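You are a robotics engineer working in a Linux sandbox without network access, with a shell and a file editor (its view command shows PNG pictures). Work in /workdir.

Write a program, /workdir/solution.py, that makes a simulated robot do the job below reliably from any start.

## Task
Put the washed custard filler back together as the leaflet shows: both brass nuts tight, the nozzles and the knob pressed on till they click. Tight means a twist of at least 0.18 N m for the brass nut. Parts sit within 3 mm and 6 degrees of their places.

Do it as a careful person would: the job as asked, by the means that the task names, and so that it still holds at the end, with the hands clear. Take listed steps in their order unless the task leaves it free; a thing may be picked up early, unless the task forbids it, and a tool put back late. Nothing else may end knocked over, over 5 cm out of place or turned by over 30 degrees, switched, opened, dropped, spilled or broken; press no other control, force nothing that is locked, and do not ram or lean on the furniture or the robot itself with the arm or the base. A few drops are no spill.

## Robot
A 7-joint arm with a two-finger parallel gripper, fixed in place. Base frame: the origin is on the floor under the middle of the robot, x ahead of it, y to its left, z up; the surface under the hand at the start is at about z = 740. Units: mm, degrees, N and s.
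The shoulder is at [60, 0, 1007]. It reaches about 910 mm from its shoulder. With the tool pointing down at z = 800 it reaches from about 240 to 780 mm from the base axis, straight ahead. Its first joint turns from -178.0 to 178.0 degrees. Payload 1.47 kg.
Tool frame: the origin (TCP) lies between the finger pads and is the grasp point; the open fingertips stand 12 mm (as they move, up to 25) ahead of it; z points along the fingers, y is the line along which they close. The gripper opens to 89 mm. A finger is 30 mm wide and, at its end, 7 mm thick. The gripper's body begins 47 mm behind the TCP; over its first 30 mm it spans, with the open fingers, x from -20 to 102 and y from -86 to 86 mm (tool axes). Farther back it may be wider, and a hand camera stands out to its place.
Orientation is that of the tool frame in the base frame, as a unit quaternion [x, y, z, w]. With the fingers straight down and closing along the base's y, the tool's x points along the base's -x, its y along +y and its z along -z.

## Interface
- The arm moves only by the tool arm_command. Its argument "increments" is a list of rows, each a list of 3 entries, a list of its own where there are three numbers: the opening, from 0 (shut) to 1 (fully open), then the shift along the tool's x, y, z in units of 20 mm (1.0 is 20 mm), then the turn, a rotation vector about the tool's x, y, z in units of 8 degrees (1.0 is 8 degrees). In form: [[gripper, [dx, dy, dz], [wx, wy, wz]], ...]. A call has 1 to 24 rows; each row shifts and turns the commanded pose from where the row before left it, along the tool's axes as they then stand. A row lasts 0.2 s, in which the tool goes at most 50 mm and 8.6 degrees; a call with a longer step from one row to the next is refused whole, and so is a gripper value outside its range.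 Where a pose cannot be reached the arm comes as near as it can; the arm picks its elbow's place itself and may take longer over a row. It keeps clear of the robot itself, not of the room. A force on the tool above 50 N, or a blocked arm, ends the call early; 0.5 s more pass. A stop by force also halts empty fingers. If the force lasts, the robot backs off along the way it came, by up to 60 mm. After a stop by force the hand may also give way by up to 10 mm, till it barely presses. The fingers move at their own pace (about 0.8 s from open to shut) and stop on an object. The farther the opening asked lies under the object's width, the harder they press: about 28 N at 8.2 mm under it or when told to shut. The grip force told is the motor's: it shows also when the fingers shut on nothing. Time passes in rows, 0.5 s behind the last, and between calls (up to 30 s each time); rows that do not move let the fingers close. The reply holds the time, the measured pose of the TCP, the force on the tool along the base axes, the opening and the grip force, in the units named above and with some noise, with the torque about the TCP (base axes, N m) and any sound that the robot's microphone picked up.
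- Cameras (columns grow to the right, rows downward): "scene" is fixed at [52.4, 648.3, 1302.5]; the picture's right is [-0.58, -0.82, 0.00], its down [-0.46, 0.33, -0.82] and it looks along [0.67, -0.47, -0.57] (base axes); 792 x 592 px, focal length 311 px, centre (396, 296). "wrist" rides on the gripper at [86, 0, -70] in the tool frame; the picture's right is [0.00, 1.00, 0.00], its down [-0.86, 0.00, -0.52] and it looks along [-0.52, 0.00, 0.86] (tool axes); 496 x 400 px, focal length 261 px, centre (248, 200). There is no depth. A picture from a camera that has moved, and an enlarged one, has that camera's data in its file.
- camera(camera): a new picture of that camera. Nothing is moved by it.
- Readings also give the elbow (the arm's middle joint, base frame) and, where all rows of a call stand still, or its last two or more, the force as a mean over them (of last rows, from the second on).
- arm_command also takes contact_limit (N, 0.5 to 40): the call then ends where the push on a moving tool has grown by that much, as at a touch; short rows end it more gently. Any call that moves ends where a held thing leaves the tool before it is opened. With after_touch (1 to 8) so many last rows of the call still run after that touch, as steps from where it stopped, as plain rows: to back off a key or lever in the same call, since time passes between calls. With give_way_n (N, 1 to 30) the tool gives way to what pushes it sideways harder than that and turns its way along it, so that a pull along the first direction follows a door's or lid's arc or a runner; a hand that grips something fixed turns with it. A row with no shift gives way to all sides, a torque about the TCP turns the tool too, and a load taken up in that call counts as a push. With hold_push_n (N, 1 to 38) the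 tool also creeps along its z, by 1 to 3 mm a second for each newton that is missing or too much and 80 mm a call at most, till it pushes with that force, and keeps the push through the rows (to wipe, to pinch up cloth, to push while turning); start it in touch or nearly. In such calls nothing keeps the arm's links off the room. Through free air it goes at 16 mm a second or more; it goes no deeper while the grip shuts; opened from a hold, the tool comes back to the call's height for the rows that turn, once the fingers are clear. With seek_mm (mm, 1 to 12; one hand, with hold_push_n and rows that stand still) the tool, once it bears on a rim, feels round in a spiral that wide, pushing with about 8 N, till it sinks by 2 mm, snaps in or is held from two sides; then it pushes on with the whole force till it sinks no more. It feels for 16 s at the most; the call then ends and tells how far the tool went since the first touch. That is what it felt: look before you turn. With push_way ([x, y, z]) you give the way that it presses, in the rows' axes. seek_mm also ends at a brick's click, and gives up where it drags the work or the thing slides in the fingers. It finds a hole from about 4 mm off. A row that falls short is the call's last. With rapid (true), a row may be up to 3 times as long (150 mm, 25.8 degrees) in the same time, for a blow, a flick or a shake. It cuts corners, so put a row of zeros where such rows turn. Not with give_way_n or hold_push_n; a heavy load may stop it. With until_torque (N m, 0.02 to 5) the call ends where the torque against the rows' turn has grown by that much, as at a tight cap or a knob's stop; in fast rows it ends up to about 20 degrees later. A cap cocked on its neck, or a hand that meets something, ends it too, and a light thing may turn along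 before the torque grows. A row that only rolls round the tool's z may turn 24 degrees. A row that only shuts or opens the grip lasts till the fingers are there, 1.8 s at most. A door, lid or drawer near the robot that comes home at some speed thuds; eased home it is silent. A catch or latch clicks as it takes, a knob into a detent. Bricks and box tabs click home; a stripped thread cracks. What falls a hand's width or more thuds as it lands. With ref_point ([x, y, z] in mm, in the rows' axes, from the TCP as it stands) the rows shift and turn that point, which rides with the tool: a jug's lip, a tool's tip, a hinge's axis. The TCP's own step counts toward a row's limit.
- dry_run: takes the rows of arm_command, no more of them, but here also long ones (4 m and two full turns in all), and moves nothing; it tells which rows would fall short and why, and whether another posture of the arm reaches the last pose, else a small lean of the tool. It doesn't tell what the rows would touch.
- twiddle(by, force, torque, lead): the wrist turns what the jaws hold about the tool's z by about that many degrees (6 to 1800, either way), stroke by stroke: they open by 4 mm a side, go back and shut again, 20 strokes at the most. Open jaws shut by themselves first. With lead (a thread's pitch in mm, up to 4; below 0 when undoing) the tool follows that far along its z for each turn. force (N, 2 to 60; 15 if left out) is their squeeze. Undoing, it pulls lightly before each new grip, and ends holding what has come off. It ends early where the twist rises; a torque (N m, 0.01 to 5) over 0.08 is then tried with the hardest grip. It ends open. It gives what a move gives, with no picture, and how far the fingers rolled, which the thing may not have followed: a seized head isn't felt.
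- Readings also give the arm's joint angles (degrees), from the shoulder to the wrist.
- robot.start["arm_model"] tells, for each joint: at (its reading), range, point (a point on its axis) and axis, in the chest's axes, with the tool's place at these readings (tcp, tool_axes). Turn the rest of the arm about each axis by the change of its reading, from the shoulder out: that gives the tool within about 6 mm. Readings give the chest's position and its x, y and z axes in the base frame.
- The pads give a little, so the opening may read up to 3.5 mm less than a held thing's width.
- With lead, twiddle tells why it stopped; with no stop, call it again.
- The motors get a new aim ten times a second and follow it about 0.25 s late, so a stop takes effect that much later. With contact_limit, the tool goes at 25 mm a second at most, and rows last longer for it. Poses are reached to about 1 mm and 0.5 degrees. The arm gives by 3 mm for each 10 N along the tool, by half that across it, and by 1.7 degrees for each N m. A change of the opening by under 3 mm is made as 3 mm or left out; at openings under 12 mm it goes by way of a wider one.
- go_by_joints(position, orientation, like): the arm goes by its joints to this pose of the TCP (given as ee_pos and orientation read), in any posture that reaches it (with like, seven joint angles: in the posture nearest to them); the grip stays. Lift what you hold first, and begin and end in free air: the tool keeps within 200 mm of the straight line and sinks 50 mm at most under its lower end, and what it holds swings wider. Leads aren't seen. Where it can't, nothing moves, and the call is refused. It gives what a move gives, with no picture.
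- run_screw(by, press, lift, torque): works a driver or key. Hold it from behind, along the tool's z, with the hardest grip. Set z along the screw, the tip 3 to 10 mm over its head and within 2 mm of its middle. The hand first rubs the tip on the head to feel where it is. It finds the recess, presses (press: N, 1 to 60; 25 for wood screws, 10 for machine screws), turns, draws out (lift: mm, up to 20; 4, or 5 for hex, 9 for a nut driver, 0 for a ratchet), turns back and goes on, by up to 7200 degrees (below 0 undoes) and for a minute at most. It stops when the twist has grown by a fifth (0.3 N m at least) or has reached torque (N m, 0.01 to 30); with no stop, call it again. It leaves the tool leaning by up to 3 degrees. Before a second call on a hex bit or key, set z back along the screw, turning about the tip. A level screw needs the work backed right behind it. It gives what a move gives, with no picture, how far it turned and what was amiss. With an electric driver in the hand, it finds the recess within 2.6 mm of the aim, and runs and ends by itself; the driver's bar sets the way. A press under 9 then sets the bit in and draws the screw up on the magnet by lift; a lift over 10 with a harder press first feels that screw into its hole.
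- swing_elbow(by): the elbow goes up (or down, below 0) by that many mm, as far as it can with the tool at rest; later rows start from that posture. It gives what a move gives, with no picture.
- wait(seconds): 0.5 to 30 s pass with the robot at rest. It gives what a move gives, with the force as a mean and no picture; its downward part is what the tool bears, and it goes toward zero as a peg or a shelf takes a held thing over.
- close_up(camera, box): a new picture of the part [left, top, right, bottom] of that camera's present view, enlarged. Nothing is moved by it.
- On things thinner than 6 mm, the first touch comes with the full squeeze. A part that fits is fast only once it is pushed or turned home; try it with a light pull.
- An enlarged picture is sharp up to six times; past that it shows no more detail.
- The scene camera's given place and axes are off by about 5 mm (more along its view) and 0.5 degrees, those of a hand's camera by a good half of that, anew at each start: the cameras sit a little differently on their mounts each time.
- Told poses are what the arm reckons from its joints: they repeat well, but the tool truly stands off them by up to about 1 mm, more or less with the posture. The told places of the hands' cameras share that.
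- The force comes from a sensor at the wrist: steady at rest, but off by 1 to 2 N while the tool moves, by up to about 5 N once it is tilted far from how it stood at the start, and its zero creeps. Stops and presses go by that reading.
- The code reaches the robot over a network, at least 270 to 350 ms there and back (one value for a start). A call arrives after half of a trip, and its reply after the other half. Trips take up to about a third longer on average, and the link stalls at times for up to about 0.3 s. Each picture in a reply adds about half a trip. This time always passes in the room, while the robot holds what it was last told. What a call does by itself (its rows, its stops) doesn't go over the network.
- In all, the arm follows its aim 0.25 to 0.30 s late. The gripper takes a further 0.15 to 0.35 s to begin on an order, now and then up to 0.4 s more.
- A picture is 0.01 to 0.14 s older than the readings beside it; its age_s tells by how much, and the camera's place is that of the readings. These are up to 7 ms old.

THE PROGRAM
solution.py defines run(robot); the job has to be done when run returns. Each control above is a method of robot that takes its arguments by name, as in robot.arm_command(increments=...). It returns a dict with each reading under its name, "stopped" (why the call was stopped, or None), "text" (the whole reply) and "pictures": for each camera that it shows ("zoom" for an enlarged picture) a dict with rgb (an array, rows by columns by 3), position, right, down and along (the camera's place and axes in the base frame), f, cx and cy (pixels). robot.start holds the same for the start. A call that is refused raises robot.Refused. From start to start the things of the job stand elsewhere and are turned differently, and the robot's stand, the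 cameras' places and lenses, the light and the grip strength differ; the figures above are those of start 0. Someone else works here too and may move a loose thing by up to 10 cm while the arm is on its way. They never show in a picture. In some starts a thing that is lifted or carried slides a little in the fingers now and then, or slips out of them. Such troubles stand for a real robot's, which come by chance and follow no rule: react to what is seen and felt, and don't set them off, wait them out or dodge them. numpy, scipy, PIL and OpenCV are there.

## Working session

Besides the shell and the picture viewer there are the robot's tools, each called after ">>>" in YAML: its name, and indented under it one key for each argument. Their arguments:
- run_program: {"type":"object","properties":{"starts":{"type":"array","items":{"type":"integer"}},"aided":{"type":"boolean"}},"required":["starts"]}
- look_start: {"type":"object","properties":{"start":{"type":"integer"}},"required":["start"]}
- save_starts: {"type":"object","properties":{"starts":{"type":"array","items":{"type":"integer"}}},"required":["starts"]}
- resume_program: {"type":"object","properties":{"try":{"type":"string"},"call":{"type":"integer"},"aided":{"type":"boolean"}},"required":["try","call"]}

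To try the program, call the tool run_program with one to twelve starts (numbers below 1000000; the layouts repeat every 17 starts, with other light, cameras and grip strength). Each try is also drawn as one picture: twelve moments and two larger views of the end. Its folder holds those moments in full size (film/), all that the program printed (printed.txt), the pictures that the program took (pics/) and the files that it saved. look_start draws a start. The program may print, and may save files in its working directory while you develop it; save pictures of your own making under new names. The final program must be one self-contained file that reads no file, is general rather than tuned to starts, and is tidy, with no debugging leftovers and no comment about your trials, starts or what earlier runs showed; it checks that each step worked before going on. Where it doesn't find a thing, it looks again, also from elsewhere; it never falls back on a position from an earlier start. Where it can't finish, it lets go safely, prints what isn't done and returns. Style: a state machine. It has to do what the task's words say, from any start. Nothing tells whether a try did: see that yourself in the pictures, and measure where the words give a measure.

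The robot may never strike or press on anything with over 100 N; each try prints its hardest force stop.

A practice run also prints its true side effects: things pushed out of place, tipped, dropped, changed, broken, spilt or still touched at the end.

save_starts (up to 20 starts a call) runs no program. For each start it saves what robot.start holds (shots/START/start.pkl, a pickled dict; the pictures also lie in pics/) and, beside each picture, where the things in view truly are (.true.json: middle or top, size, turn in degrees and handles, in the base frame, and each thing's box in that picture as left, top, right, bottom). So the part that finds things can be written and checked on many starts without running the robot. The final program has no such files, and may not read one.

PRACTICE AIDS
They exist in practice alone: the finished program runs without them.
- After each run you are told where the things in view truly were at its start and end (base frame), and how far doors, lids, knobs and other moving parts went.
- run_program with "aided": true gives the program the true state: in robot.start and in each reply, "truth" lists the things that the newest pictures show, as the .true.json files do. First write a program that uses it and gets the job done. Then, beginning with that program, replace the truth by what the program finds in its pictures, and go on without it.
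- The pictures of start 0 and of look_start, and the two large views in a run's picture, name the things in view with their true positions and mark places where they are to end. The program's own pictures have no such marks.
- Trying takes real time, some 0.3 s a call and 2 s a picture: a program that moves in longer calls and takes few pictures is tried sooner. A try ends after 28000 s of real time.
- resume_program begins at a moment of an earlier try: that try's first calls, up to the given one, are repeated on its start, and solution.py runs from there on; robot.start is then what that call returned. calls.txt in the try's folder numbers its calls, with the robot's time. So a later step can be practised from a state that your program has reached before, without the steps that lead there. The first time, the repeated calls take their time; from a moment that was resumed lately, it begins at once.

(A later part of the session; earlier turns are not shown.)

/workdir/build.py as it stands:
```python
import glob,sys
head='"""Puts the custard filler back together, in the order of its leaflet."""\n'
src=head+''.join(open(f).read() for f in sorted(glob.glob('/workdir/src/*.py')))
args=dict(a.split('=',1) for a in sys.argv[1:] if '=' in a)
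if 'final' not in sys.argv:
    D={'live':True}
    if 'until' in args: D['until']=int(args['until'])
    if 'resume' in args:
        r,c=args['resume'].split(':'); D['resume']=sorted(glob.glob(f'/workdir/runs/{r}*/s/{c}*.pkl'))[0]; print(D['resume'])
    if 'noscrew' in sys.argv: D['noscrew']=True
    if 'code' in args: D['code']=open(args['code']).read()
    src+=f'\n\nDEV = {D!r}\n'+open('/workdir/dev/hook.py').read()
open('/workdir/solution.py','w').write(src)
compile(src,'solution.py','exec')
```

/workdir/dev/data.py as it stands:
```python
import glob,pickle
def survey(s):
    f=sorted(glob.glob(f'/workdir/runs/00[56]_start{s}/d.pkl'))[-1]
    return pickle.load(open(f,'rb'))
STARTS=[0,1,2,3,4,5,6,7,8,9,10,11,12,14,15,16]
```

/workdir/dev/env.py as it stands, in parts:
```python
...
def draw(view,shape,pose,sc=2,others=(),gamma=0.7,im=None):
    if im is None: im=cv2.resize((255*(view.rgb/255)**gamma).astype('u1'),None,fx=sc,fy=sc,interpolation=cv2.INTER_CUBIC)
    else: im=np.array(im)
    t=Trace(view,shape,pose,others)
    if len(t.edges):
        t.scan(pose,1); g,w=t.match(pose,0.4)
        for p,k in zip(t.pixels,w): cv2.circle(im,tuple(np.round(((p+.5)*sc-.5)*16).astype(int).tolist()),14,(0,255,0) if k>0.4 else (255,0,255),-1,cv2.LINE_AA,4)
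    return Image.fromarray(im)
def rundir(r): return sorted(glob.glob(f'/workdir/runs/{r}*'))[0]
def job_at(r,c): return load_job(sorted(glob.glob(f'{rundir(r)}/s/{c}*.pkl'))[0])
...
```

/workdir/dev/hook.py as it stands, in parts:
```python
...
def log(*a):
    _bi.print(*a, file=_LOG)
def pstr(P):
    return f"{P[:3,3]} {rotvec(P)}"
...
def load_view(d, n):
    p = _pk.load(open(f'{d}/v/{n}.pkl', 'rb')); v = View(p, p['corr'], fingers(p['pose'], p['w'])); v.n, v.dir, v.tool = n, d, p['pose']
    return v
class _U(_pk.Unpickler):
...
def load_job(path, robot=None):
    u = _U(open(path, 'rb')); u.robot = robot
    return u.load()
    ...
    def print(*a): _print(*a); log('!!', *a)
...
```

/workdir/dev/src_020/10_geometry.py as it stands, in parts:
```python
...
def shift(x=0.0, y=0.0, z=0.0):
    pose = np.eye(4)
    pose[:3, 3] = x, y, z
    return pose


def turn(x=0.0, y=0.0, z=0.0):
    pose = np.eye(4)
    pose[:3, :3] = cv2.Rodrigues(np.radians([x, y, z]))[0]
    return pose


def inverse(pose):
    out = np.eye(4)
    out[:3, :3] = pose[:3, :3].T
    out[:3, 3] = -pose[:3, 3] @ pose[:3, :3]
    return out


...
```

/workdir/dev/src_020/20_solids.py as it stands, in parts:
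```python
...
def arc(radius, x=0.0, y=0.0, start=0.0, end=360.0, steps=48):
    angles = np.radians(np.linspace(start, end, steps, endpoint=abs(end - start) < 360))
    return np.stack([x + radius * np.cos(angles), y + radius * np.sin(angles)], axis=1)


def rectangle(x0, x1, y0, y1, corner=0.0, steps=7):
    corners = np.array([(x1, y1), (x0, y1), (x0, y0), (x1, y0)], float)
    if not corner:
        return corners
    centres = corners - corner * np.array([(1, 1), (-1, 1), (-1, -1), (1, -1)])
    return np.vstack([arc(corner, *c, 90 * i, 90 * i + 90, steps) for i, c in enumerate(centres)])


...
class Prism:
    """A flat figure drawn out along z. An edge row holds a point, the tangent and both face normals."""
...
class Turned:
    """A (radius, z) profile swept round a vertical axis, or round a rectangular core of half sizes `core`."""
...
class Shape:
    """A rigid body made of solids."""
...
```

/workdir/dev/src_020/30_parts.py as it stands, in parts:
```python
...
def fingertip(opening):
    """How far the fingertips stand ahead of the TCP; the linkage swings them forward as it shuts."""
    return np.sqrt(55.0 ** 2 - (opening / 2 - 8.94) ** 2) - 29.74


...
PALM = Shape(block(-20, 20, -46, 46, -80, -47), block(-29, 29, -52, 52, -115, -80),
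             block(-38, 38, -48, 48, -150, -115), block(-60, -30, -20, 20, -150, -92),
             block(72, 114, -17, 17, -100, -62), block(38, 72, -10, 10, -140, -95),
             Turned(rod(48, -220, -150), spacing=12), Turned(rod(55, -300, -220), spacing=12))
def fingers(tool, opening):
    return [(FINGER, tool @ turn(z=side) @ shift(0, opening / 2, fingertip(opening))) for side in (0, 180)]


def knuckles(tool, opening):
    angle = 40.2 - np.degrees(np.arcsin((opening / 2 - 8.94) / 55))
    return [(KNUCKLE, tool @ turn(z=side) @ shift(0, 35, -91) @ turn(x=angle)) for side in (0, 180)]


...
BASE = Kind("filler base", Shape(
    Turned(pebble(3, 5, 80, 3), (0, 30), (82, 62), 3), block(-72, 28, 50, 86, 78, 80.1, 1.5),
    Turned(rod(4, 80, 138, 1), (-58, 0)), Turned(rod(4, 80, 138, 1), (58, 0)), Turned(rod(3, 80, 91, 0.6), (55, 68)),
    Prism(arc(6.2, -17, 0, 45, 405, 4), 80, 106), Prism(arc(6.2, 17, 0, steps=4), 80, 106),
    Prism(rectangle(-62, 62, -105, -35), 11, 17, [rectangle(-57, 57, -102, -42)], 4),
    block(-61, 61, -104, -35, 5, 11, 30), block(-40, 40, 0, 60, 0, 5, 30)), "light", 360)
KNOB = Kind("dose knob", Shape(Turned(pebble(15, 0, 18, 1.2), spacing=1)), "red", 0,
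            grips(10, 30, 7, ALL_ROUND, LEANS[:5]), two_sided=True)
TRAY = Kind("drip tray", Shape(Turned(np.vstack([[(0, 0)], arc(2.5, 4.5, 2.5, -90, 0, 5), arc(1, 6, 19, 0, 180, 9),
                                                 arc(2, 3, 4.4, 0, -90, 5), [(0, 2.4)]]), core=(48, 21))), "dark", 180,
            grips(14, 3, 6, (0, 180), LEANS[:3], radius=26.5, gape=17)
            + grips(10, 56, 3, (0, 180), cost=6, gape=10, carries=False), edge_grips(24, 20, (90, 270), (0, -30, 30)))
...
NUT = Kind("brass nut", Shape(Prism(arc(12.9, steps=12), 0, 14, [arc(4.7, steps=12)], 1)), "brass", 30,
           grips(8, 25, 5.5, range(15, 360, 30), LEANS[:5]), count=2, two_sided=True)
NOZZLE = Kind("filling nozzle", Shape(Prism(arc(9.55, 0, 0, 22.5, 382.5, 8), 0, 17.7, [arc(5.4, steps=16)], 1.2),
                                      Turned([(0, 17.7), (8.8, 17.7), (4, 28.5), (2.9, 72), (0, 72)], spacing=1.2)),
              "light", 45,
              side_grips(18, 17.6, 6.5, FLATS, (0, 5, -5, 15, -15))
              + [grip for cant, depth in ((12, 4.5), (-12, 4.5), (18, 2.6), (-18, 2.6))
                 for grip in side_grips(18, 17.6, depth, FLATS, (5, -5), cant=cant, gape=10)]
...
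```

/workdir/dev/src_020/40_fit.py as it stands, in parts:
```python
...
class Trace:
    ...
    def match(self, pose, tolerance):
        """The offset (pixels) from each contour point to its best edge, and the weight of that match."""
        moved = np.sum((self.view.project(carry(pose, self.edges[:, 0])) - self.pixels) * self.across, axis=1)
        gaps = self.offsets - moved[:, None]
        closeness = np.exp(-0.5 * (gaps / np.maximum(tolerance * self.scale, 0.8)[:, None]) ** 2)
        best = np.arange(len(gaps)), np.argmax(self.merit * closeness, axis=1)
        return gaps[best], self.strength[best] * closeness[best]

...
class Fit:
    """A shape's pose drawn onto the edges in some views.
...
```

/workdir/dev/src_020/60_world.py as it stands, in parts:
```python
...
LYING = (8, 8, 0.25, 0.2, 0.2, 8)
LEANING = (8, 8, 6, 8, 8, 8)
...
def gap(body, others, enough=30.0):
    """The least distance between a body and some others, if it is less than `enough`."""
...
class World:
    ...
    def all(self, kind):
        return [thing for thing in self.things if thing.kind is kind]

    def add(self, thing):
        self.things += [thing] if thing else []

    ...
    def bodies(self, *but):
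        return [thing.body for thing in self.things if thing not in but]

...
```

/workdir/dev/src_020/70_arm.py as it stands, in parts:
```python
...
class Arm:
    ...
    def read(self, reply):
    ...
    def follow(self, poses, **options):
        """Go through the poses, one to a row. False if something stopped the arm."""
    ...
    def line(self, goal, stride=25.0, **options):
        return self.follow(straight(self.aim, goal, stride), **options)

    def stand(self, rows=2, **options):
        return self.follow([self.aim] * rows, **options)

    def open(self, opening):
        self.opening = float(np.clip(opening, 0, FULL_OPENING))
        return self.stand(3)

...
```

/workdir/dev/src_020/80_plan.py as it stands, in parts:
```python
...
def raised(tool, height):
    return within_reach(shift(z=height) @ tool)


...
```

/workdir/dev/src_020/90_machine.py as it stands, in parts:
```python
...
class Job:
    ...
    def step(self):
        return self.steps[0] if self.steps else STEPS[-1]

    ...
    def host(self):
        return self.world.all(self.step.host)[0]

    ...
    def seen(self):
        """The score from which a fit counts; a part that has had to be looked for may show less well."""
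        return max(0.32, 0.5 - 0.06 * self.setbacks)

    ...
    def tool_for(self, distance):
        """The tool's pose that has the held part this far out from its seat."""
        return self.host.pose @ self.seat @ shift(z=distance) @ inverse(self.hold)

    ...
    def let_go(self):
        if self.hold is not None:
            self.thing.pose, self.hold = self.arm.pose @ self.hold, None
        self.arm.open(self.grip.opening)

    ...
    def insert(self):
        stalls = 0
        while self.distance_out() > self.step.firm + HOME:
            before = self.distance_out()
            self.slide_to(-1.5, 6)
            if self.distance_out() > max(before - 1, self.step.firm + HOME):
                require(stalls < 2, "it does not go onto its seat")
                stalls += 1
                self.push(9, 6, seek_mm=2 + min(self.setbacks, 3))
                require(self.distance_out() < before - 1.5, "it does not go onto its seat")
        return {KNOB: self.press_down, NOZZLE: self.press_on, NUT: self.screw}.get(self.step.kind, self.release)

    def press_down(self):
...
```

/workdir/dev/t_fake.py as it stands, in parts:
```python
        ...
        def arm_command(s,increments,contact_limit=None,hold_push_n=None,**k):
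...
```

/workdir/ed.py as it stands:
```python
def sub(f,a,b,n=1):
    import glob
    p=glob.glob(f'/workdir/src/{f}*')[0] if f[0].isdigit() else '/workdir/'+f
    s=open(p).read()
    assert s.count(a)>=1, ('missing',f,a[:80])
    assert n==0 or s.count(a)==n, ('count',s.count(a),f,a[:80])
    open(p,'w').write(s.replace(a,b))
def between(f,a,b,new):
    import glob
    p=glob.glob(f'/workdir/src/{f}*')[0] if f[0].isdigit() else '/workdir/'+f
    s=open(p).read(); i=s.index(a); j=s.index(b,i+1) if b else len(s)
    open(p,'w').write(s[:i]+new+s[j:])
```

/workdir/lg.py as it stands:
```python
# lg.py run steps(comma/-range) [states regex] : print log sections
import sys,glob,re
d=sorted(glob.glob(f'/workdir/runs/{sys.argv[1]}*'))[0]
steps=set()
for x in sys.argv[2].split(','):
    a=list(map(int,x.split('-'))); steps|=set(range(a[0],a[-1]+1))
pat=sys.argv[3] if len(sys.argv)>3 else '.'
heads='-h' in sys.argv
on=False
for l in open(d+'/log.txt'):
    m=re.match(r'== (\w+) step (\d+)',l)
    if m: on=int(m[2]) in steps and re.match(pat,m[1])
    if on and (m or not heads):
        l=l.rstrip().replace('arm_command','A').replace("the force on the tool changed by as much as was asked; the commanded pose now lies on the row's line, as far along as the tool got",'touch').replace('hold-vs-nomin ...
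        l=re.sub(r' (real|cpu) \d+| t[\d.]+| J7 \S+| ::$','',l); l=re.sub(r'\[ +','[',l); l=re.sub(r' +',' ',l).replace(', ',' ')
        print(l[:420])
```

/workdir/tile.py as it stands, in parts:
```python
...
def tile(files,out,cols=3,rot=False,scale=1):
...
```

```bash
cd /workdir && export OMP_NUM_THREADS=1 && cat > /tmp/t.py <<'E'
exec(open('/workdir/dev/env.py').read())
ims=[]
for r,c,n in (('020_start26','147_',148),):
    job=job_at(r,c); v=load_view(rundir(r),n); t=job.thing
    for g in (t.pose, t.pose@shift(z=3)@turn(x=6), t.pose@shift(z=3)@turn(x=-6),t.pose@shift(z=3)@turn(y=3),t.pose@shift(z=3)@turn(y=-3),t.pose@shift(z=6)):
        f=Fit([v],TRAY.shape,g,LYING,4,job.world.bodies(t)); print(f.score,pstr(inverse(t.pose)@f.pose))
        ims.append(draw(v,TRAY.shape,f.pose,2,job.world.bodies(t),0.5))
tile(ims[:4],2).save('/tmp/a.png')
E
python3 /tmp/t.py; cat tile.py
```

```text
0.8119891703290762 [-0.82 -1.19 -0.13] [ 0.01  0.03 -0.42]
0.5352050215671538 [-1.8  -0.83  3.07] [ 5.99  0.17 -0.08]
0.6749483595762867 [-1.6  -1.15  3.23] [-6.04  0.21 -0.42]
0.7743486315060063 [-2.13 -1.22  3.14] [-0.03  3.05 -0.46]
0.6816076774361695 [0.05 0.8  3.13] [-0.07 -3.01 -0.38]
0.8066784067922823 [-2.04  0.85  5.89] [-0.06  0.03 -0.28]
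import sys
from PIL import Image
def tile(files,out,cols=3,rot=False,scale=1):
    ims=[Image.open(f).convert('RGB') if isinstance(f,str) else f for f in files]
    if rot: ims=[i.rotate(180) for i in ims]
    if scale!=1: ims=[i.resize((int(i.width*scale),int(i.height*scale)),Image.LANCZOS) for i in ims]
    w=max(i.width for i in ims);h=max(i.height for i in ims)
    cols=min(cols,len(ims))
    W=Image.new('RGB',(w*cols,h*((len(ims)+cols-1)//cols)))
    for k,i in enumerate(ims): W.paste(i,(w*(k%cols),h*(k//cols)))
    W.save(out)
if __name__=='__main__':
    a=sys.argv[1:]
    rot='-r' in a
    a=[x for x in a if x!='-r']
    sc=1
    if '-s' in a:
        i=a.index('-s'); sc=float(a[i+1]); del a[i:i+2]
    tile(a[2:],a[0],int(a[1]),rot,sc)Traceback (most recent call last):
    format = EXTENSION[ext]
             ~~~~~~~~~^^^^^
KeyError: ''

The above exception was the direct cause of the following exception:

Traceback (most recent call last):
  File "/tmp/t.py", line 8, in <module>
    tile(ims[:4],2).save('/tmp/a.png')
    ~~~~^^^^^^^^^^^
  File "/workdir/tile.py", line 11, in tile
    W.save(out)
    ~~~~~~^^^^^
ValueError: unknown file extension: 
```

```bash
cd /workdir && export OMP_NUM_THREADS=1 && sed -i "s/^tile.*/tile([ims[0],ims[5]],'\/tmp\/a.png',2)/" /tmp/t.py && python3 /tmp/t.py >/dev/null
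```

```text
(no output)
```

View /tmp/a.png

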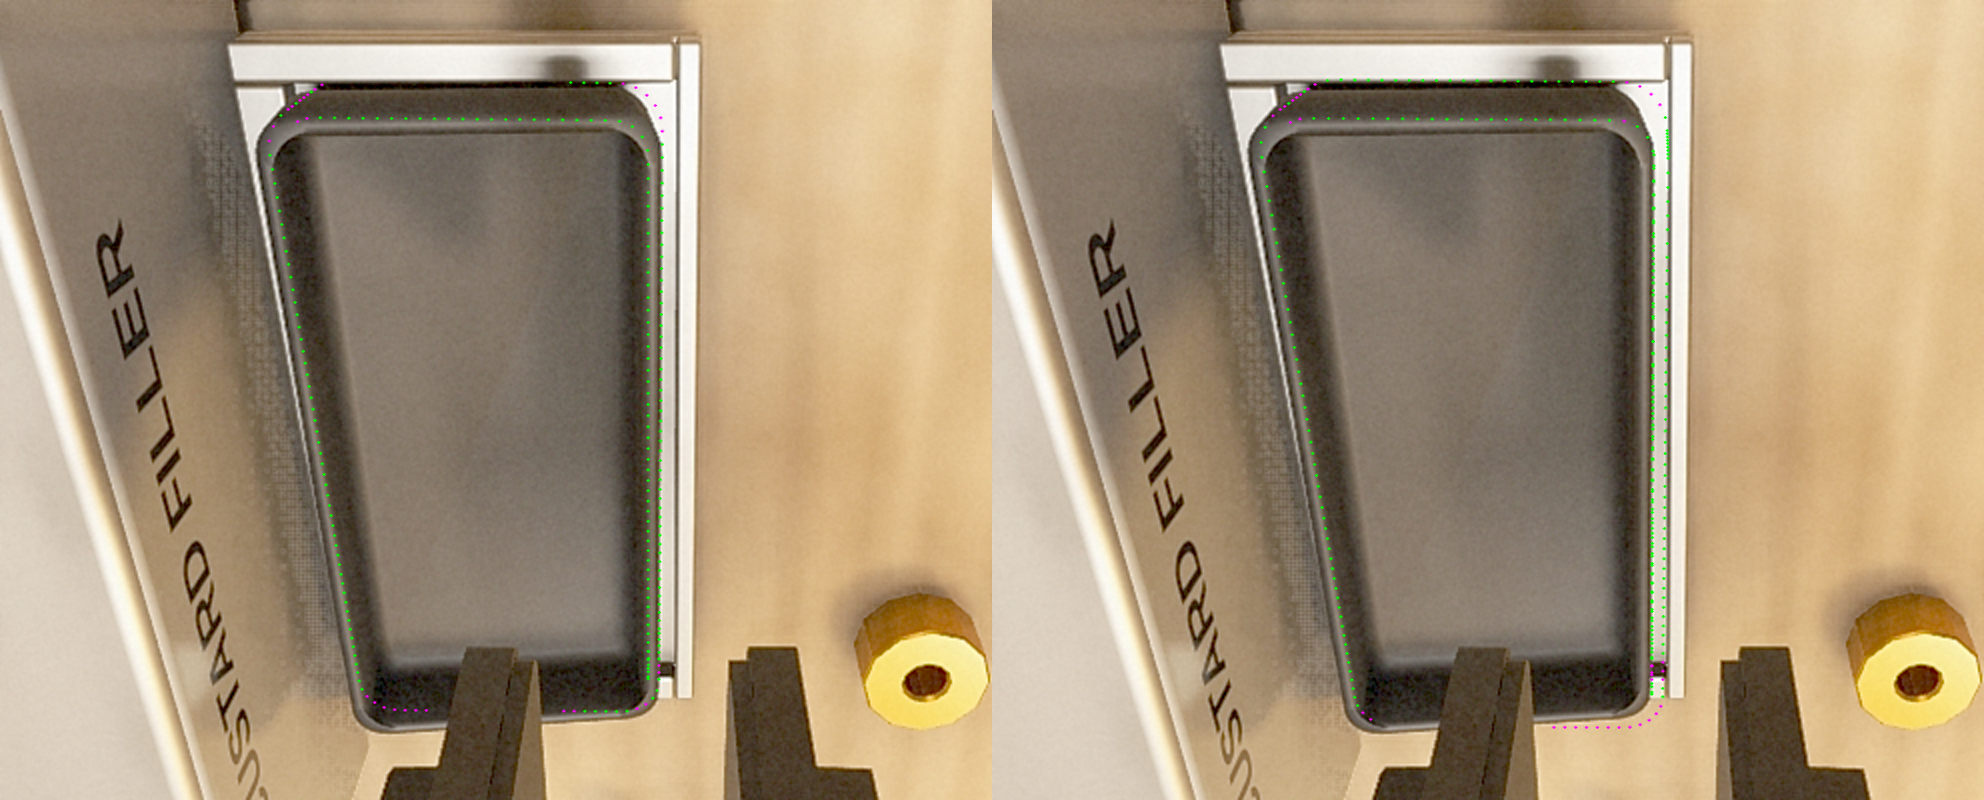

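```bash
cd /workdir && export OMP_NUM_THREADS=1 && cat > /tmp/e.py <<'E'
from ed import *
sub('30','Prism(rectangle(-62, 62, -105, -35), 11, 17, [rectangle(-57, 57, -102, -42)], 4)','Prism(rectangle(-61.6, 61.6, -104.6, -35), 11, 17, [rectangle(-56.2, 56.2, -101.1, -42.8)], 4)')
E
PYTHONPATH=. python3 /tmp/e.py; cat > /tmp/t.py <<'E'
exec(open('/workdir/dev/env.py').read())
job=job_at('020_start26','145_'); B=job.host.pose
tool=job.tool_for(0)
print(pstr(inverse(B)@tool), job.grip.opening)
for op in (20,24,28,34):
  for dy in (3,0,-3):
    t=B@shift(0,dy,-5.6)@inverse(B)@tool
    print(op,dy,[round(gap(b,[job.host.body]),1) for b in [(PALM,t)]+fingers(t,op)+knuckles(t,op)], (inverse(B)@t)[2,3]-fingertip(op))
E
python3 /tmp/t.py; ls runs/020_start26/s | sort -n | sed -n 20,40p | tr '\n' ' '; sed -n 143,149p runs/020_start26/calls.txt | cut -c1-200
```

```text
[  0.54 -98.11  44.37] [179.95  -0.15  -0.56] 20
20 3 [np.float64(14.0), np.float64(0.5), np.float64(2.4), 30.0, np.float64(4.2)] 13.51756095214964
20 0 [np.float64(17.0), np.float64(3.5), np.float64(2.4), 30.0, np.float64(5.5)] 13.51756095214964
20 -3 [np.float64(20.0), np.float64(6.5), np.float64(2.4), 30.0, np.float64(7.5)] 13.51756095214964
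24 3 [np.float64(14.0), np.float64(2.5), np.float64(2.5), 30.0, np.float64(4.0)] 13.592535069545956
24 0 [np.float64(17.0), np.float64(5.5), np.float64(2.5), 30.0, np.float64(5.6)] 13.592535069545956
24 -3 [np.float64(20.0), np.float64(8.5), np.float64(2.5), 30.0, np.float64(7.2)] 13.592535069545956
28 3 [np.float64(14.0), np.float64(4.5), np.float64(2.6), 30.0, np.float64(3.5)] 13.740600073598518
28 0 [np.float64(17.0), np.float64(7.5), np.float64(2.6), 30.0, np.float64(5.4)] 13.740600073598518
28 -3 [np.float64(20.0), np.float64(10.5), np.float64(2.6), 30.0, np.float64(6.9)] 13.740600073598518
34 3 [np.float64(14.0), np.float64(7.5), np.float64(3.0), 30.0, np.float64(2.9)] 14.101128901434873
34 0 [np.float64(17.0), np.float64(10.5), np.float64(3.0), 30.0, np.float64(4.7)] 14.101128901434873
34 -3 [np.float64(20.0), np.float64(13.5), np.float64(3.0), 30.0, np.float64(6.8)] 14.101128901434873
116_pick.pkl 119_lift.pkl 120_recover.pkl 123_search.pkl 129_approach.pkl 129_choose.pkl 133_pick.pkl 136_lift.pkl 138_carry.pkl 141_align.pkl 144_insert.pkl 145_release.pkl 147_verify.pkl 148_approach.pkl 148_choose.pkl 148_next_step.pkl 153_pick.pkl 156_lift.pkl 158_carry.pkl 160_recover.pkl 163_search.pkl 143 237.8 s camera
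144 239.5 s arm_command
145 241.4 s arm_command
146 243.3 s arm_command
147 245.0 s arm_command
148 245.4 s close_up
149 246.0 s dry_run
```

```bash
cd /workdir && export OMP_NUM_THREADS=1 && cat > /tmp/e.py <<'E'
from ed import *
sub('90','''        return {KNOB: self.press_down, NOZZLE: self.press_on, NUT: self.screw}.get(self.step.kind, self.release)
''','''        finishes = {KNOB: self.press_down, TRAY: self.rub_in, NOZZLE: self.press_on, NUT: self.screw}
        return finishes.get(self.step.kind, self.release)

    def rub_in(self):
        """The tray has little play in its shelf and may ride on the rim, so a fingertip on its floor rubs it in."""
        arm = self.arm
        self.let_go()
        arm.open(self.grip.opening + 6)
        arm.line(raised(arm.aim, -10), 2, contact_limit=3)
        start = arm.aim
        arm.follow([shift(*offset) @ start for offset in (*arc(3, steps=16), (3, 0), (0, 0))], hold_push_n=6)
        arm.line(raised(start, 6))
        return self.release
''')
E
PYTHONPATH=. python3 /tmp/e.py; cat > /tmp/c.py <<'E'
state=job.rub_in
E
python3 build.py noscrew until=2 resume=020_start26:145_ code=/tmp/c.py
```

```text
/workdir/runs/020_start26/s/145_release.pkl
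```

>>> resume_program:
  try: "020_start26"
  call: 145

```text
start 26: the program ran to its end; ended at 257 s after 8 calls; force stops 0; side effects: none; picture: runs/021_start26/film.png
truly, at the start (base frame, mm): custard filler base middle [458.0, 340.0, 809.0], turned -48.0 degrees; wear plate middle [82.0, 494.0, 756.0], turned -45.0 degrees; pump gasket middle [145.0, 558.0, 755.0], turned -45.0 degrees; pump cover middle [209.0, 621.0, 765.0], turned -45.0 degrees; pump housing middle [333.0, 483.0, 752.0], turned -41.0 degrees; lobe rotor middle [392.0, 534.0, 751.0], turned -45.0 degrees; lobe rotor middle [302.0, 373.0, 751.0], turned -113.0 degrees; hopper middle [666.0, 105.0, 792.0], turned 10.0 degrees; follower plate middle [771.0, 109.0, 769.0], turned 32.0 degrees; hopper lid middle [647.0, -24.0, 757.0], turned -140.0 degrees; drip tray middle [555.0, 52.0, 750.0], turned 43.0 degrees; brass nut middle [225.0, 320.0, 747.0], turned -162.0 degrees; filling nozzle middle [467.0, 138.0, 747.0], turned -43.0 degrees; brass nut middle [309.0, 285.0, 747.0], turned -106.0 degrees; filling nozzle middle [508.0, 100.0, 747.0], turned -53.0 degrees; dose knob middle [325.0, 219.0, 749.0], turned 18.0 degrees
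truly, at the end (base frame, mm): custard filler base middle [458.0, 340.0, 809.0], turned -48.0 degrees; wear plate middle [82.0, 494.0, 756.0], turned -45.0 degrees; pump gasket middle [145.0, 558.0, 755.0], turned -45.0 degrees; pump cover middle [209.0, 621.0, 765.0], turned -45.0 degrees; pump housing middle [333.0, 483.0, 752.0], turned -41.0 degrees; lobe rotor middle [392.0, 534.0, 751.0], turned -45.0 degrees; lobe rotor middle [302.0, 373.0, 751.0], turned -113.0 degrees; hopper middle [673.0, 103.0, 791.0], turned 16.0 degrees; follower plate middle [771.0, 109.0, 769.0], turned 32.0 degrees; drip tray middle [411.0, 296.0, 764.0], turned -48.0 degrees; brass nut middle [225.0, 320.0, 747.0], turned -162.0 degrees; brass nut middle [309.0, 285.0, 747.0], turned -106.0 degrees; dose knob middle [549.0, 348.0, 830.0], turned 17.0 degrees; hopper stand middle [647.0, 261.0, 749.0], turned 123.0 degrees; drying board middle [145.0, 558.0, 746.0], turned -45.0 degrees; leaflet middle [438.0, 679.0, 873.0], turned -45.0 degrees
left 13 t 255.9 real 20 cpu 1
```

```bash
cd /workdir; python3 lg.py 021_start26 1
```

```text
== rub_in step 1 drip tray call 145 H [-0.53 0.39 0.62] [0.05 0.36 -0.1 ] to-seat [-0.35 -1.36 2.42] [-0.75 -0.02 -0.35]
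 #146 A[3] p[391.0 277.8 784.6] F[0.06 0.17 0.02] T[-0.05 0.01 0.01] w20.0 g0.0
 #147 A[3] p[391.0 277.8 784.6] F[0.14 0.26 -0.4] T[-0.05 0.01 0.01] w26.0 g0.1
 #148 A[6] {cl: 3} p[390.8 278.0 782.3] F[-0.3 -0.1 0.4] T[0.01 0.0 0.01] w26.0 g0.0 :: row 4: touch
 #149 A[18] {'hold_push_n': 6} p[392.8 278.4 781.3] F[1.0 -0.5 6.1] T[-0.02 -0.13 0.04] w26.4 g0.2
 #150 A[1] p[389.3 277.7 785.9] F[0.1 0.2 -0.6] T[-0.02 0.01 0.0] w26.0 g0.0
== release step 1 drip tray call 150
 #151 A[3] p[388.2 277.5 785.5] F[0.18 0.17 -0.53] T[-0.03 0.02 0.0] w20.0 g0.0
 #152 A[4] p[388.7 277.4 865.5] F[0.4 0.2 -0.6] T[-0.02 0.05 0.01] w20.0 g0.1
== verify step 1 drip tray call 152
 fit TRAY v[153] score 0.80 n218 at [410.38 296.29 760.11] moved [0.88 0.74 -0.16] [0.07 -0.1 0.23]
 fit TRAY v[153] score 0.77 n183 at [410.58 293.69 764.8 ] moved [1.09 -1.87 4.53] [2.37 -6.08 -0.08]
== next_step step 1 drip tray call 153
!! left 13 t 255.9
```

```bash
cd /workdir && cat > /tmp/c.py <<'E'
B=job.host.pose
def tr():
    r=robot.camera(camera='wrist'); t=[x for x in r['truth'] if 'tray' in str(x)] if isinstance(r['truth'],list) else r['truth']
    log('TRUTH',t, 'tool in base',(inverse(B)@arm.pose)[:3,3], 'F',arm.force@B[:3,:3])
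job.let_go(); arm.open(26); tr()
arm.line(raised(arm.aim,-10),2,contact_limit=3); arm.stand(4,hold_push_n=6); tr()
def mv(dx,dy,n,**k):
    d=(B[:3,:3]@[dx,dy,0])@arm.pose[:3,:3]/20/n
    arm.read(robot.arm_command(increments=[[26/88.9,d.tolist(),[0,0,0]]]*n,**k)); log('tool in base',(inverse(B)@arm.pose)[:3,3], 'F',arm.force@B[:3,:3])
for i in range(3): mv(0,-2,2,hold_push_n=6)
tr()
for i in range(2): mv(2,0,2,hold_push_n=6)
for i in range(4): mv(-2,0,2,hold_push_n=6)
tr()
arm.line(raised(arm.aim,30)); tr()
state=None
E
python3 build.py noscrew until=2 resume=020_start26:145_ code=/tmp/c.py
```

```text
/workdir/runs/020_start26/s/145_release.pkl
```

>>> resume_program:
  try: "020_start26"
  call: 145
  aided: true

```text
start 26: the program ran to its end; ended at 264 s after 19 calls; force stops 0; side effects: none; picture: runs/022_start26/film.png
truly, at the start (base frame, mm): custard filler base middle [458.0, 340.0, 809.0], turned -48.0 degrees; wear plate middle [82.0, 494.0, 756.0], turned -45.0 degrees; pump gasket middle [145.0, 558.0, 755.0], turned -45.0 degrees; pump cover middle [209.0, 621.0, 765.0], turned -45.0 degrees; pump housing middle [333.0, 483.0, 752.0], turned -41.0 degrees; lobe rotor middle [392.0, 534.0, 751.0], turned -45.0 degrees; lobe rotor middle [302.0, 373.0, 751.0], turned -113.0 degrees; hopper middle [666.0, 105.0, 792.0], turned 10.0 degrees; follower plate middle [771.0, 109.0, 769.0], turned 32.0 degrees; hopper lid middle [647.0, -24.0, 757.0], turned -140.0 degrees; drip tray middle [555.0, 52.0, 750.0], turned 43.0 degrees; brass nut middle [225.0, 320.0, 747.0], turned -162.0 degrees; filling nozzle middle [467.0, 138.0, 747.0], turned -43.0 degrees; brass nut middle [309.0, 285.0, 747.0], turned -106.0 degrees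; filling nozzle middle [508.0, 100.0, 747.0], turned -53.0 degrees; dose knob middle [325.0, 219.0, 749.0], turned 18.0 degrees
truly, at the end (base frame, mm): custard filler base middle [458.0, 340.0, 809.0], turned -48.0 degrees; wear plate middle [82.0, 494.0, 756.0], turned -45.0 degrees; pump gasket middle [145.0, 558.0, 755.0], turned -45.0 degrees; pump cover middle [209.0, 621.0, 765.0], turned -45.0 degrees; pump housing middle [333.0, 483.0, 752.0], turned -41.0 degrees; lobe rotor middle [392.0, 534.0, 751.0], turned -45.0 degrees; lobe rotor middle [302.0, 373.0, 751.0], turned -113.0 degrees; hopper middle [673.0, 103.0, 791.0], turned 16.0 degrees; follower plate middle [771.0, 109.0, 769.0], turned 32.0 degrees; drip tray middle [409.0, 296.0, 761.0], turned -48.0 degrees; brass nut middle [225.0, 320.0, 747.0], turned -162.0 degrees; brass nut middle [309.0, 285.0, 747.0], turned -106.0 degrees; dose knob middle [549.0, 348.0, 830.0], turned 17.0 degrees; hopper stand middle [647.0, 261.0, 749.0], turned 123.0 degrees; drying board middle [145.0, 558.0, 746.0], turned -45.0 degrees; leaflet middle [438.0, 679.0, 873.0], turned -45.0 degrees
left 14 t 263.7 real 38 cpu 1
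```

```bash
cd /workdir; cut -c1-330 runs/022*/log.txt | sed 's/J7.*:://'
```

```text
   #146 t243.3 arm_command[3]  p[391.0, 277.8, 784.6] F[0.06, 0.17, 0.02] T[-0.05, 0.01, 0.01] w20.0 g0.0  
   #147 t245.2 arm_command[3]  p[391.0, 277.8, 784.6] F[0.14, 0.26, -0.39] T[-0.04, 0.01, 0.01] w26.0 g0.1  
TRUTH [{'name': 'drip tray', 'centre': [411.0, 296.0, 764.0], 'size': [110.0, 56.0, 20.0], 'yaw': -48.0, 'tilt': 6, 'foot_top_z': [751.0, 777.0]}] tool in base [  0.68 -97.41  45.55] F [-0.1   0.28 -0.39]
   #149 t247.4 arm_command[6] {'contact_limit': 3} p[390.7, 278.1, 782.1] F[-0.2, 0.1, 0.3] T[-0.02, 0.02, 0.01] w26.0 g0.1  stopped in row 4: the force on the tool changed by as much as was asked; the commanded pose now lies on the row's line, as far along as the tool got
   #150 t249.1 arm_command[4] {'hold_push_n': 6} p[392.3, 279.2, 781.3] F[-0.38, 0.65, 5.09] T[0.01, -0.08, 0.01] w26.4 g0.2  
TRUTH [{'name': 'drip tray', 'centre': [411.0, 297.0, 764.0], 'size': [110.0, 56.0, 20.0], 'yaw': -48.0, 'tilt': 6, 'foot_top_z': [751.0, 777.0]}] tool in base [  0.52 -95.54  42.23] F [-0.74  0.2   5.09]
   #152 t250.9 arm_command[2] {'hold_push_n': 6} p[390.7, 278.0, 781.7] F[0.0, 0.3, 6.5] T[0.02, -0.1, 0.03] w26.0 g0.5  
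tool in base [  0.33 -97.53  42.65] F [-0.22  0.26  6.5 ]
   #153 t252.2 arm_command[2] {'hold_push_n': 6} p[389.9, 277.1, 781.6] F[1.6, 1.4, 4.8] T[0.04, -0.11, 0.04] w26.4 g0.4  
tool in base [  0.46 -98.73  42.56] F [0.04 2.17 4.78]
   #154 t253.5 arm_command[2] {'hold_push_n': 6} p[389.0, 275.8, 781.5] F[1.3, 1.9, 6.4] T[0.03, -0.15, 0.05] w26.4 g1.6  
tool in base [   0.82 -100.27   42.47] F [-0.53  2.3   6.38]
TRUTH [{'name': 'drip tray', 'centre': [410.0, 295.0, 764.0], 'size': [110.0, 56.0, 20.0], 'yaw': -48.0, 'tilt': 6, 'foot_top_z': [751.0, 777.0]}] tool in base [   0.82 -100.27   42.47] F [-0.53  2.3   6.38]
   #156 t255.3 arm_command[2] {'hold_push_n': 6} p[387.9, 273.8, 779.9] F[-1.1, 1.0, 4.6] T[0.01, -0.06, 0.03] w26.0 g0.0  
tool in base [   1.56 -102.44   40.89] F [-1.48 -0.1   4.6 ]
   #157 t256.6 arm_command[2] {'hold_push_n': 6} p[388.6, 273.7, 779.4] F[-2.4, 3.3, 6.4] T[0.06, -0.05, 0.09] w26.0 g0.3  
tool in base [   2.1  -101.99   40.39] F [-4.06  0.5   6.39]
   #158 t258.0 arm_command[2] {'hold_push_n': 6} p[388.7, 273.8, 779.3] F[-0.6, 1.3, 6.3] T[0.01, -0.09, 0.07] w26.4 g0.9  
tool in base [   2.09 -101.85   40.29] F [-1.37  0.49  6.3 ]
   #159 t259.3 arm_command[2] {'hold_push_n': 6} p[388.0, 273.7, 779.7] F[1.0, -1.1, 4.6] T[-0.02, -0.07, 0.02] w26.0 g0.0  
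tool in base [   1.7  -102.43   40.69] F [1.48 0.04 4.6 ]
   #160 t260.6 arm_command[2] {'hold_push_n': 6} p[387.4, 274.5, 779.5] F[1.7, -1.4, 5.8] T[-0.02, -0.1, -0.02] w26.0 g0.0  
tool in base [   0.7  -102.34   40.49] F [2.18 0.37 5.8 ]
   #161 t261.9 arm_command[2] {'hold_push_n': 6} p[386.8, 275.3, 779.6] F[2.5, -2.5, 5.9] T[0.0, -0.11, -0.03] w26.0 g0.1  
tool in base [  -0.29 -102.25   40.59] F [3.53 0.22 5.9 ]
TRUTH [{'name': 'drip tray', 'centre': [409.0, 296.0, 761.0], 'size': [110.0, 56.0, 20.0], 'yaw': -48.0, 'tilt': 0, 'foot_top_z': [751.0, 771.0]}] tool in base [  -0.29 -102.25   40.59] F [3.53 0.22 5.9 ]
   #163 t263.7 arm_command[2]  p[383.6, 276.6, 807.1] F[0.2, 0.0, -0.6] T[0.0, 0.02, 0.01] w26.0 g0.0  
TRUTH [{'name': 'drip tray', 'centre': [409.0, 296.0, 761.0], 'size': [110.0, 56.0, 20.0], 'yaw': -48.0, 'tilt': 0, 'foot_top_z': [751.0, 771.0]}] tool in base [  -3.42 -103.5    68.1 ] F [ 0.13  0.14 -0.6 ]
!! left 14 t 263.7 real 38 cpu 1
```

```bash
cd /workdir && export OMP_NUM_THREADS=1 && cat > /tmp/t.py <<'E'
exec(open('/workdir/dev/env.py').read())
import re
cases=[]
for d in sorted(glob.glob('/workdir/runs/0[12]*')):
    try: L=open(d+'/log.txt').read()
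    except: continue
    for m in re.finditer(r'== verify step \d+ drip tray call (\d+).*\n.*fit TRAY v\[(\d+)\].*\n(.*)',L):
        cases.append((d.split('/')[-1],m[1]+'_',int(m[2]))); print(cases[-1],m[3])
pickle.dump(cases,open('/tmp/traycases.pkl','wb'))
ims=[]
for r,c,n in cases[-6:]:
    try: job=job_at(r,c)
    except Exception as e: print(r,e); continue
    v=load_view(rundir(r),n); t=job.thing
    f=Fit([v],TRAY.shape,t.pose,LYING,4,job.world.bodies(t))
    ims.append(draw(v,TRAY.shape,f.pose,2,job.world.bodies(t),0.5).crop((150,0,850,800)))
tile(ims,'/tmp/a.png',3)
E
python3 /tmp/t.py
```

```text
('010_start0', '82_', 83) == choose step 2 wear plate call 83 t158.0 real 253 cpu 32 
('015_start23', '70_', 71)       fit TRAY v[71] score 0.78 n187 at [519.85 323.5  763.18] moved [-0.18  0.78  3.74] [-3.91  4.42  0.06]
('015_start25', '72_', 73)       fit TRAY v[73] score 0.79 n232 at [452.85 400.81 763.39] moved [ 1.51 -0.28  1.9 ] [ 2.47 -3.85  0.09]
('015_start26', '73_', 74)       fit TRAY v[74] score 0.79 n187 at [407.72 295.96 763.82] moved [-1.7   1.08  3.47] [1.61 0.69 0.69]
('015_start32', '73_', 74)       fit TRAY v[74] score 0.84 n241 at [358.8  254.69 762.63] moved [0.65 0.06 1.67] [-0.51  0.52  0.23]
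('020_start26', '147_', 148)       fit TRAY v[148] score 0.78 n191 at [410.74 293.   768.59] moved [ 1.25 -2.56  8.31] [-1.29 -3.74  0.03]
('020_start40', '93_', 94)       fit TRAY v[94] score 0.79 n187 at [520.58 321.99 761.75] moved [0.53 0.6  1.56] [-2.23  2.66  0.08]
('020_start42', '178_', 179)       fit TRAY v[179] score 0.80 n187 at [450.01 402.91 762.41] moved [0.61 0.17 1.34] [-2.4   1.55 -0.27]
('020_start50', '132_', 133)       fit TRAY v[133] score 0.84 n187 at [291.87 337.29 763.91] moved [-0.36 -0.06  2.94] [ 1.85 -0.84 -0.81]
('021_start26', '152_', 153)       fit TRAY v[153] score 0.77 n183 at [410.58 293.69 764.8 ] moved [ 1.09 -1.87  4.53] [ 2.37 -6.08 -0.08]
```

View /tmp/a.png

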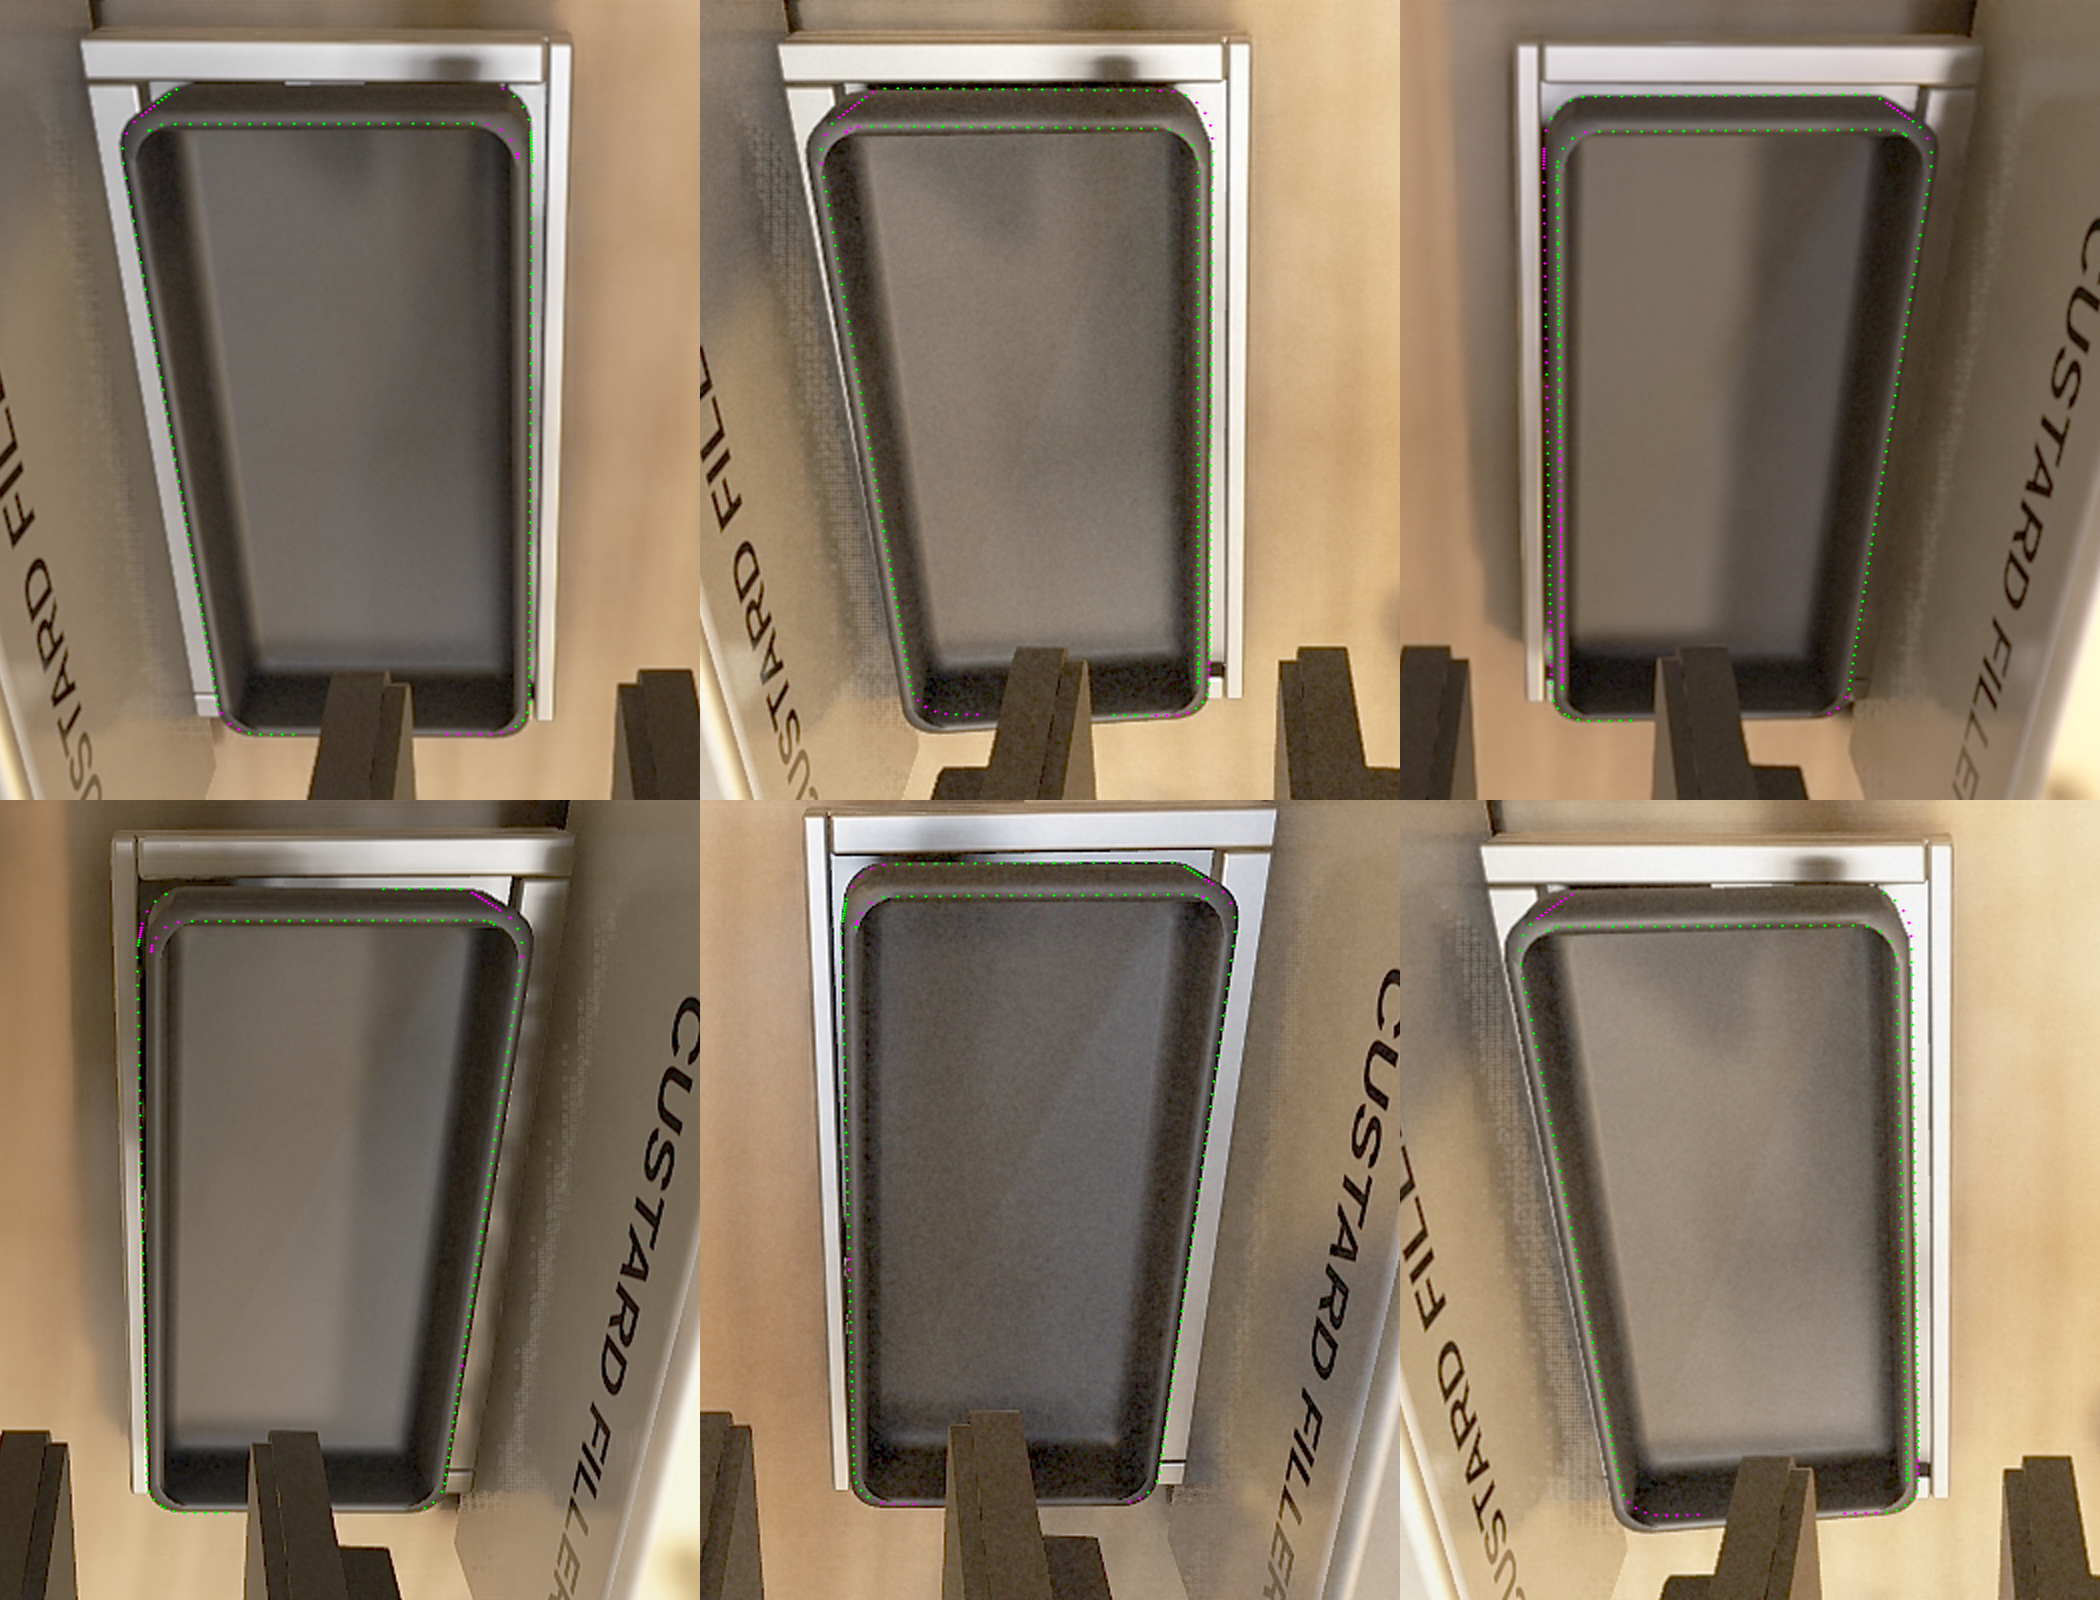

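```bash
cd /workdir && export OMP_NUM_THREADS=1 && cat > /tmp/t.py <<'E'
exec(open('/workdir/dev/env.py').read())
from scipy.optimize import minimize
data=[]
for d in sorted(glob.glob('/workdir/runs/015*')+glob.glob('/workdir/runs/02[01]*')):
    F=pickle.load(open(d+'/fits.pkl','rb')); seen=set()
    st=[f for f in glob.glob(d+'/s/*_end.pkl')][0]; job=load_job(st); base=job.world.all(BASE)[0].body
    for f in F:
        if f['name']=='TRAY' and f['state'] in('approach','verify','pick') and f['n'] not in seen and f['score']>0.6:
            seen.add(f['n']); data.append((d[-11:],f['state'],load_view(d,f['n']),f['pose'],[base]))
onrim=lambda x: x[1]=='verify' and x[0] in('020_start26','021_start26')
def model(R,b,taper,fil,lip,hx,hy):
    R,b,taper,fil,lip=map(abs,(R,b,taper,fil,lip))
    ro=R-lip; rb=ro-taper
    prof=np.vstack([[(0,0)],arc(fil,rb-fil,fil,-90,0,5),[(ro,20-2*b)],arc(b,R-b,20-b,-40,180,10),arc(1.5,max(rb-3.9,0.2),3.9,0,-90,4),[(0,2.4)]])
    return Shape(Turned(prof,core=(hx-R,hy-R)))
def ev(p,show=False):
    sh=model(*p); sc=[]
    for x in data:
        if onrim(x) or x[1]=='pick': continue
        f=Fit([x[2]],sh,x[3],LYING,2,x[4]); sc.append(np.mean(np.concatenate([t.match(f.pose,0.15)[1] for t in f.traces])))
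    return -np.mean(sc)
if __name__=='__main__':
    p=np.array([8,1.5,2,2,0.3,55,28]); t=time.time(); best=ev(p); print(len(data),best,time.time()-t)
    for it,stp in enumerate((1,0.6,0.3)):
        for i,s in enumerate((1,0.3,1,1,0.4,0.4,0.4)):
            for sg in (1,-1):
                while True:
                    q=p.copy(); q[i]+=sg*s*stp
                    try: v=ev(q)
                    except Exception as e: break
                    if v<best: p,best=q,v
                    else: break
        print(p,best)
    sh=model(*p); ims=[]
    for x in data:
        if x[1]=='verify':
            f=Fit([x[2]],sh,x[3],LEANING,4,x[4]); g=Fit([x[2]],sh,x[3],LYING,4,x[4]); print(x[:2],onrim(x),round(g.score,2),round(f.score,2),pstr(inverse(x[3])@f.pose))
            ims.append(draw(x[2],sh,f.pose,2,x[4],0.5).crop((150,0,850,800)))
    tile(ims[-6:],'/tmp/a.png',3)
E
time python3 /tmp/t.py
```

```text
27 -0.5666486007083671 0.18297338485717773
[ 7.   1.8  3.   2.   0.3 55.  28.4] -0.6837539123438344
[ 7.    1.98  3.    1.4   0.3  55.24 28.4 ] -0.7062559731529354
[ 7.3   1.98  3.3   1.4   0.3  55.24 28.4 ] -0.7068329440796257
('015_start23', 'verify') False 0.73 0.77 [2.17 1.21 1.74] [ 4.65  0.97 -0.29]
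('015_start25', 'verify') False 0.78 0.79 [ 2.07 -0.45  2.07] [-0.07 -0.49  0.1 ]
('015_start26', 'verify') False 0.68 0.77 [-0.13 -0.04  1.68] [-0.88 -1.63 -0.52]
('015_start32', 'verify') False 0.79 0.78 [ 1.48 -0.88  2.13] [-1.75  3.    1.03]
('020_start26', 'verify') True 0.58 0.7 [-0.56 -0.72  1.26] [-1.07 -5.54  0.08]
('020_start40', 'verify') False 0.74 0.82 [2.01 0.87 1.9 ] [ 0.82  1.45 -0.58]
('020_start42', 'verify') False 0.8 0.8 [1.82 0.56 1.53] [2.8  0.29 0.43]
('020_start50', 'verify') False 0.72 0.8 [2.37 1.53 3.43] [ 2.84 -0.05 -0.23]
('021_start26', 'verify') True 0.7 0.75 [ 2.28 -0.66 -1.66] [-1.24 -1.44  0.41]
real	0m12.920s
user	0m12.584s
sys	0m0.224s
```

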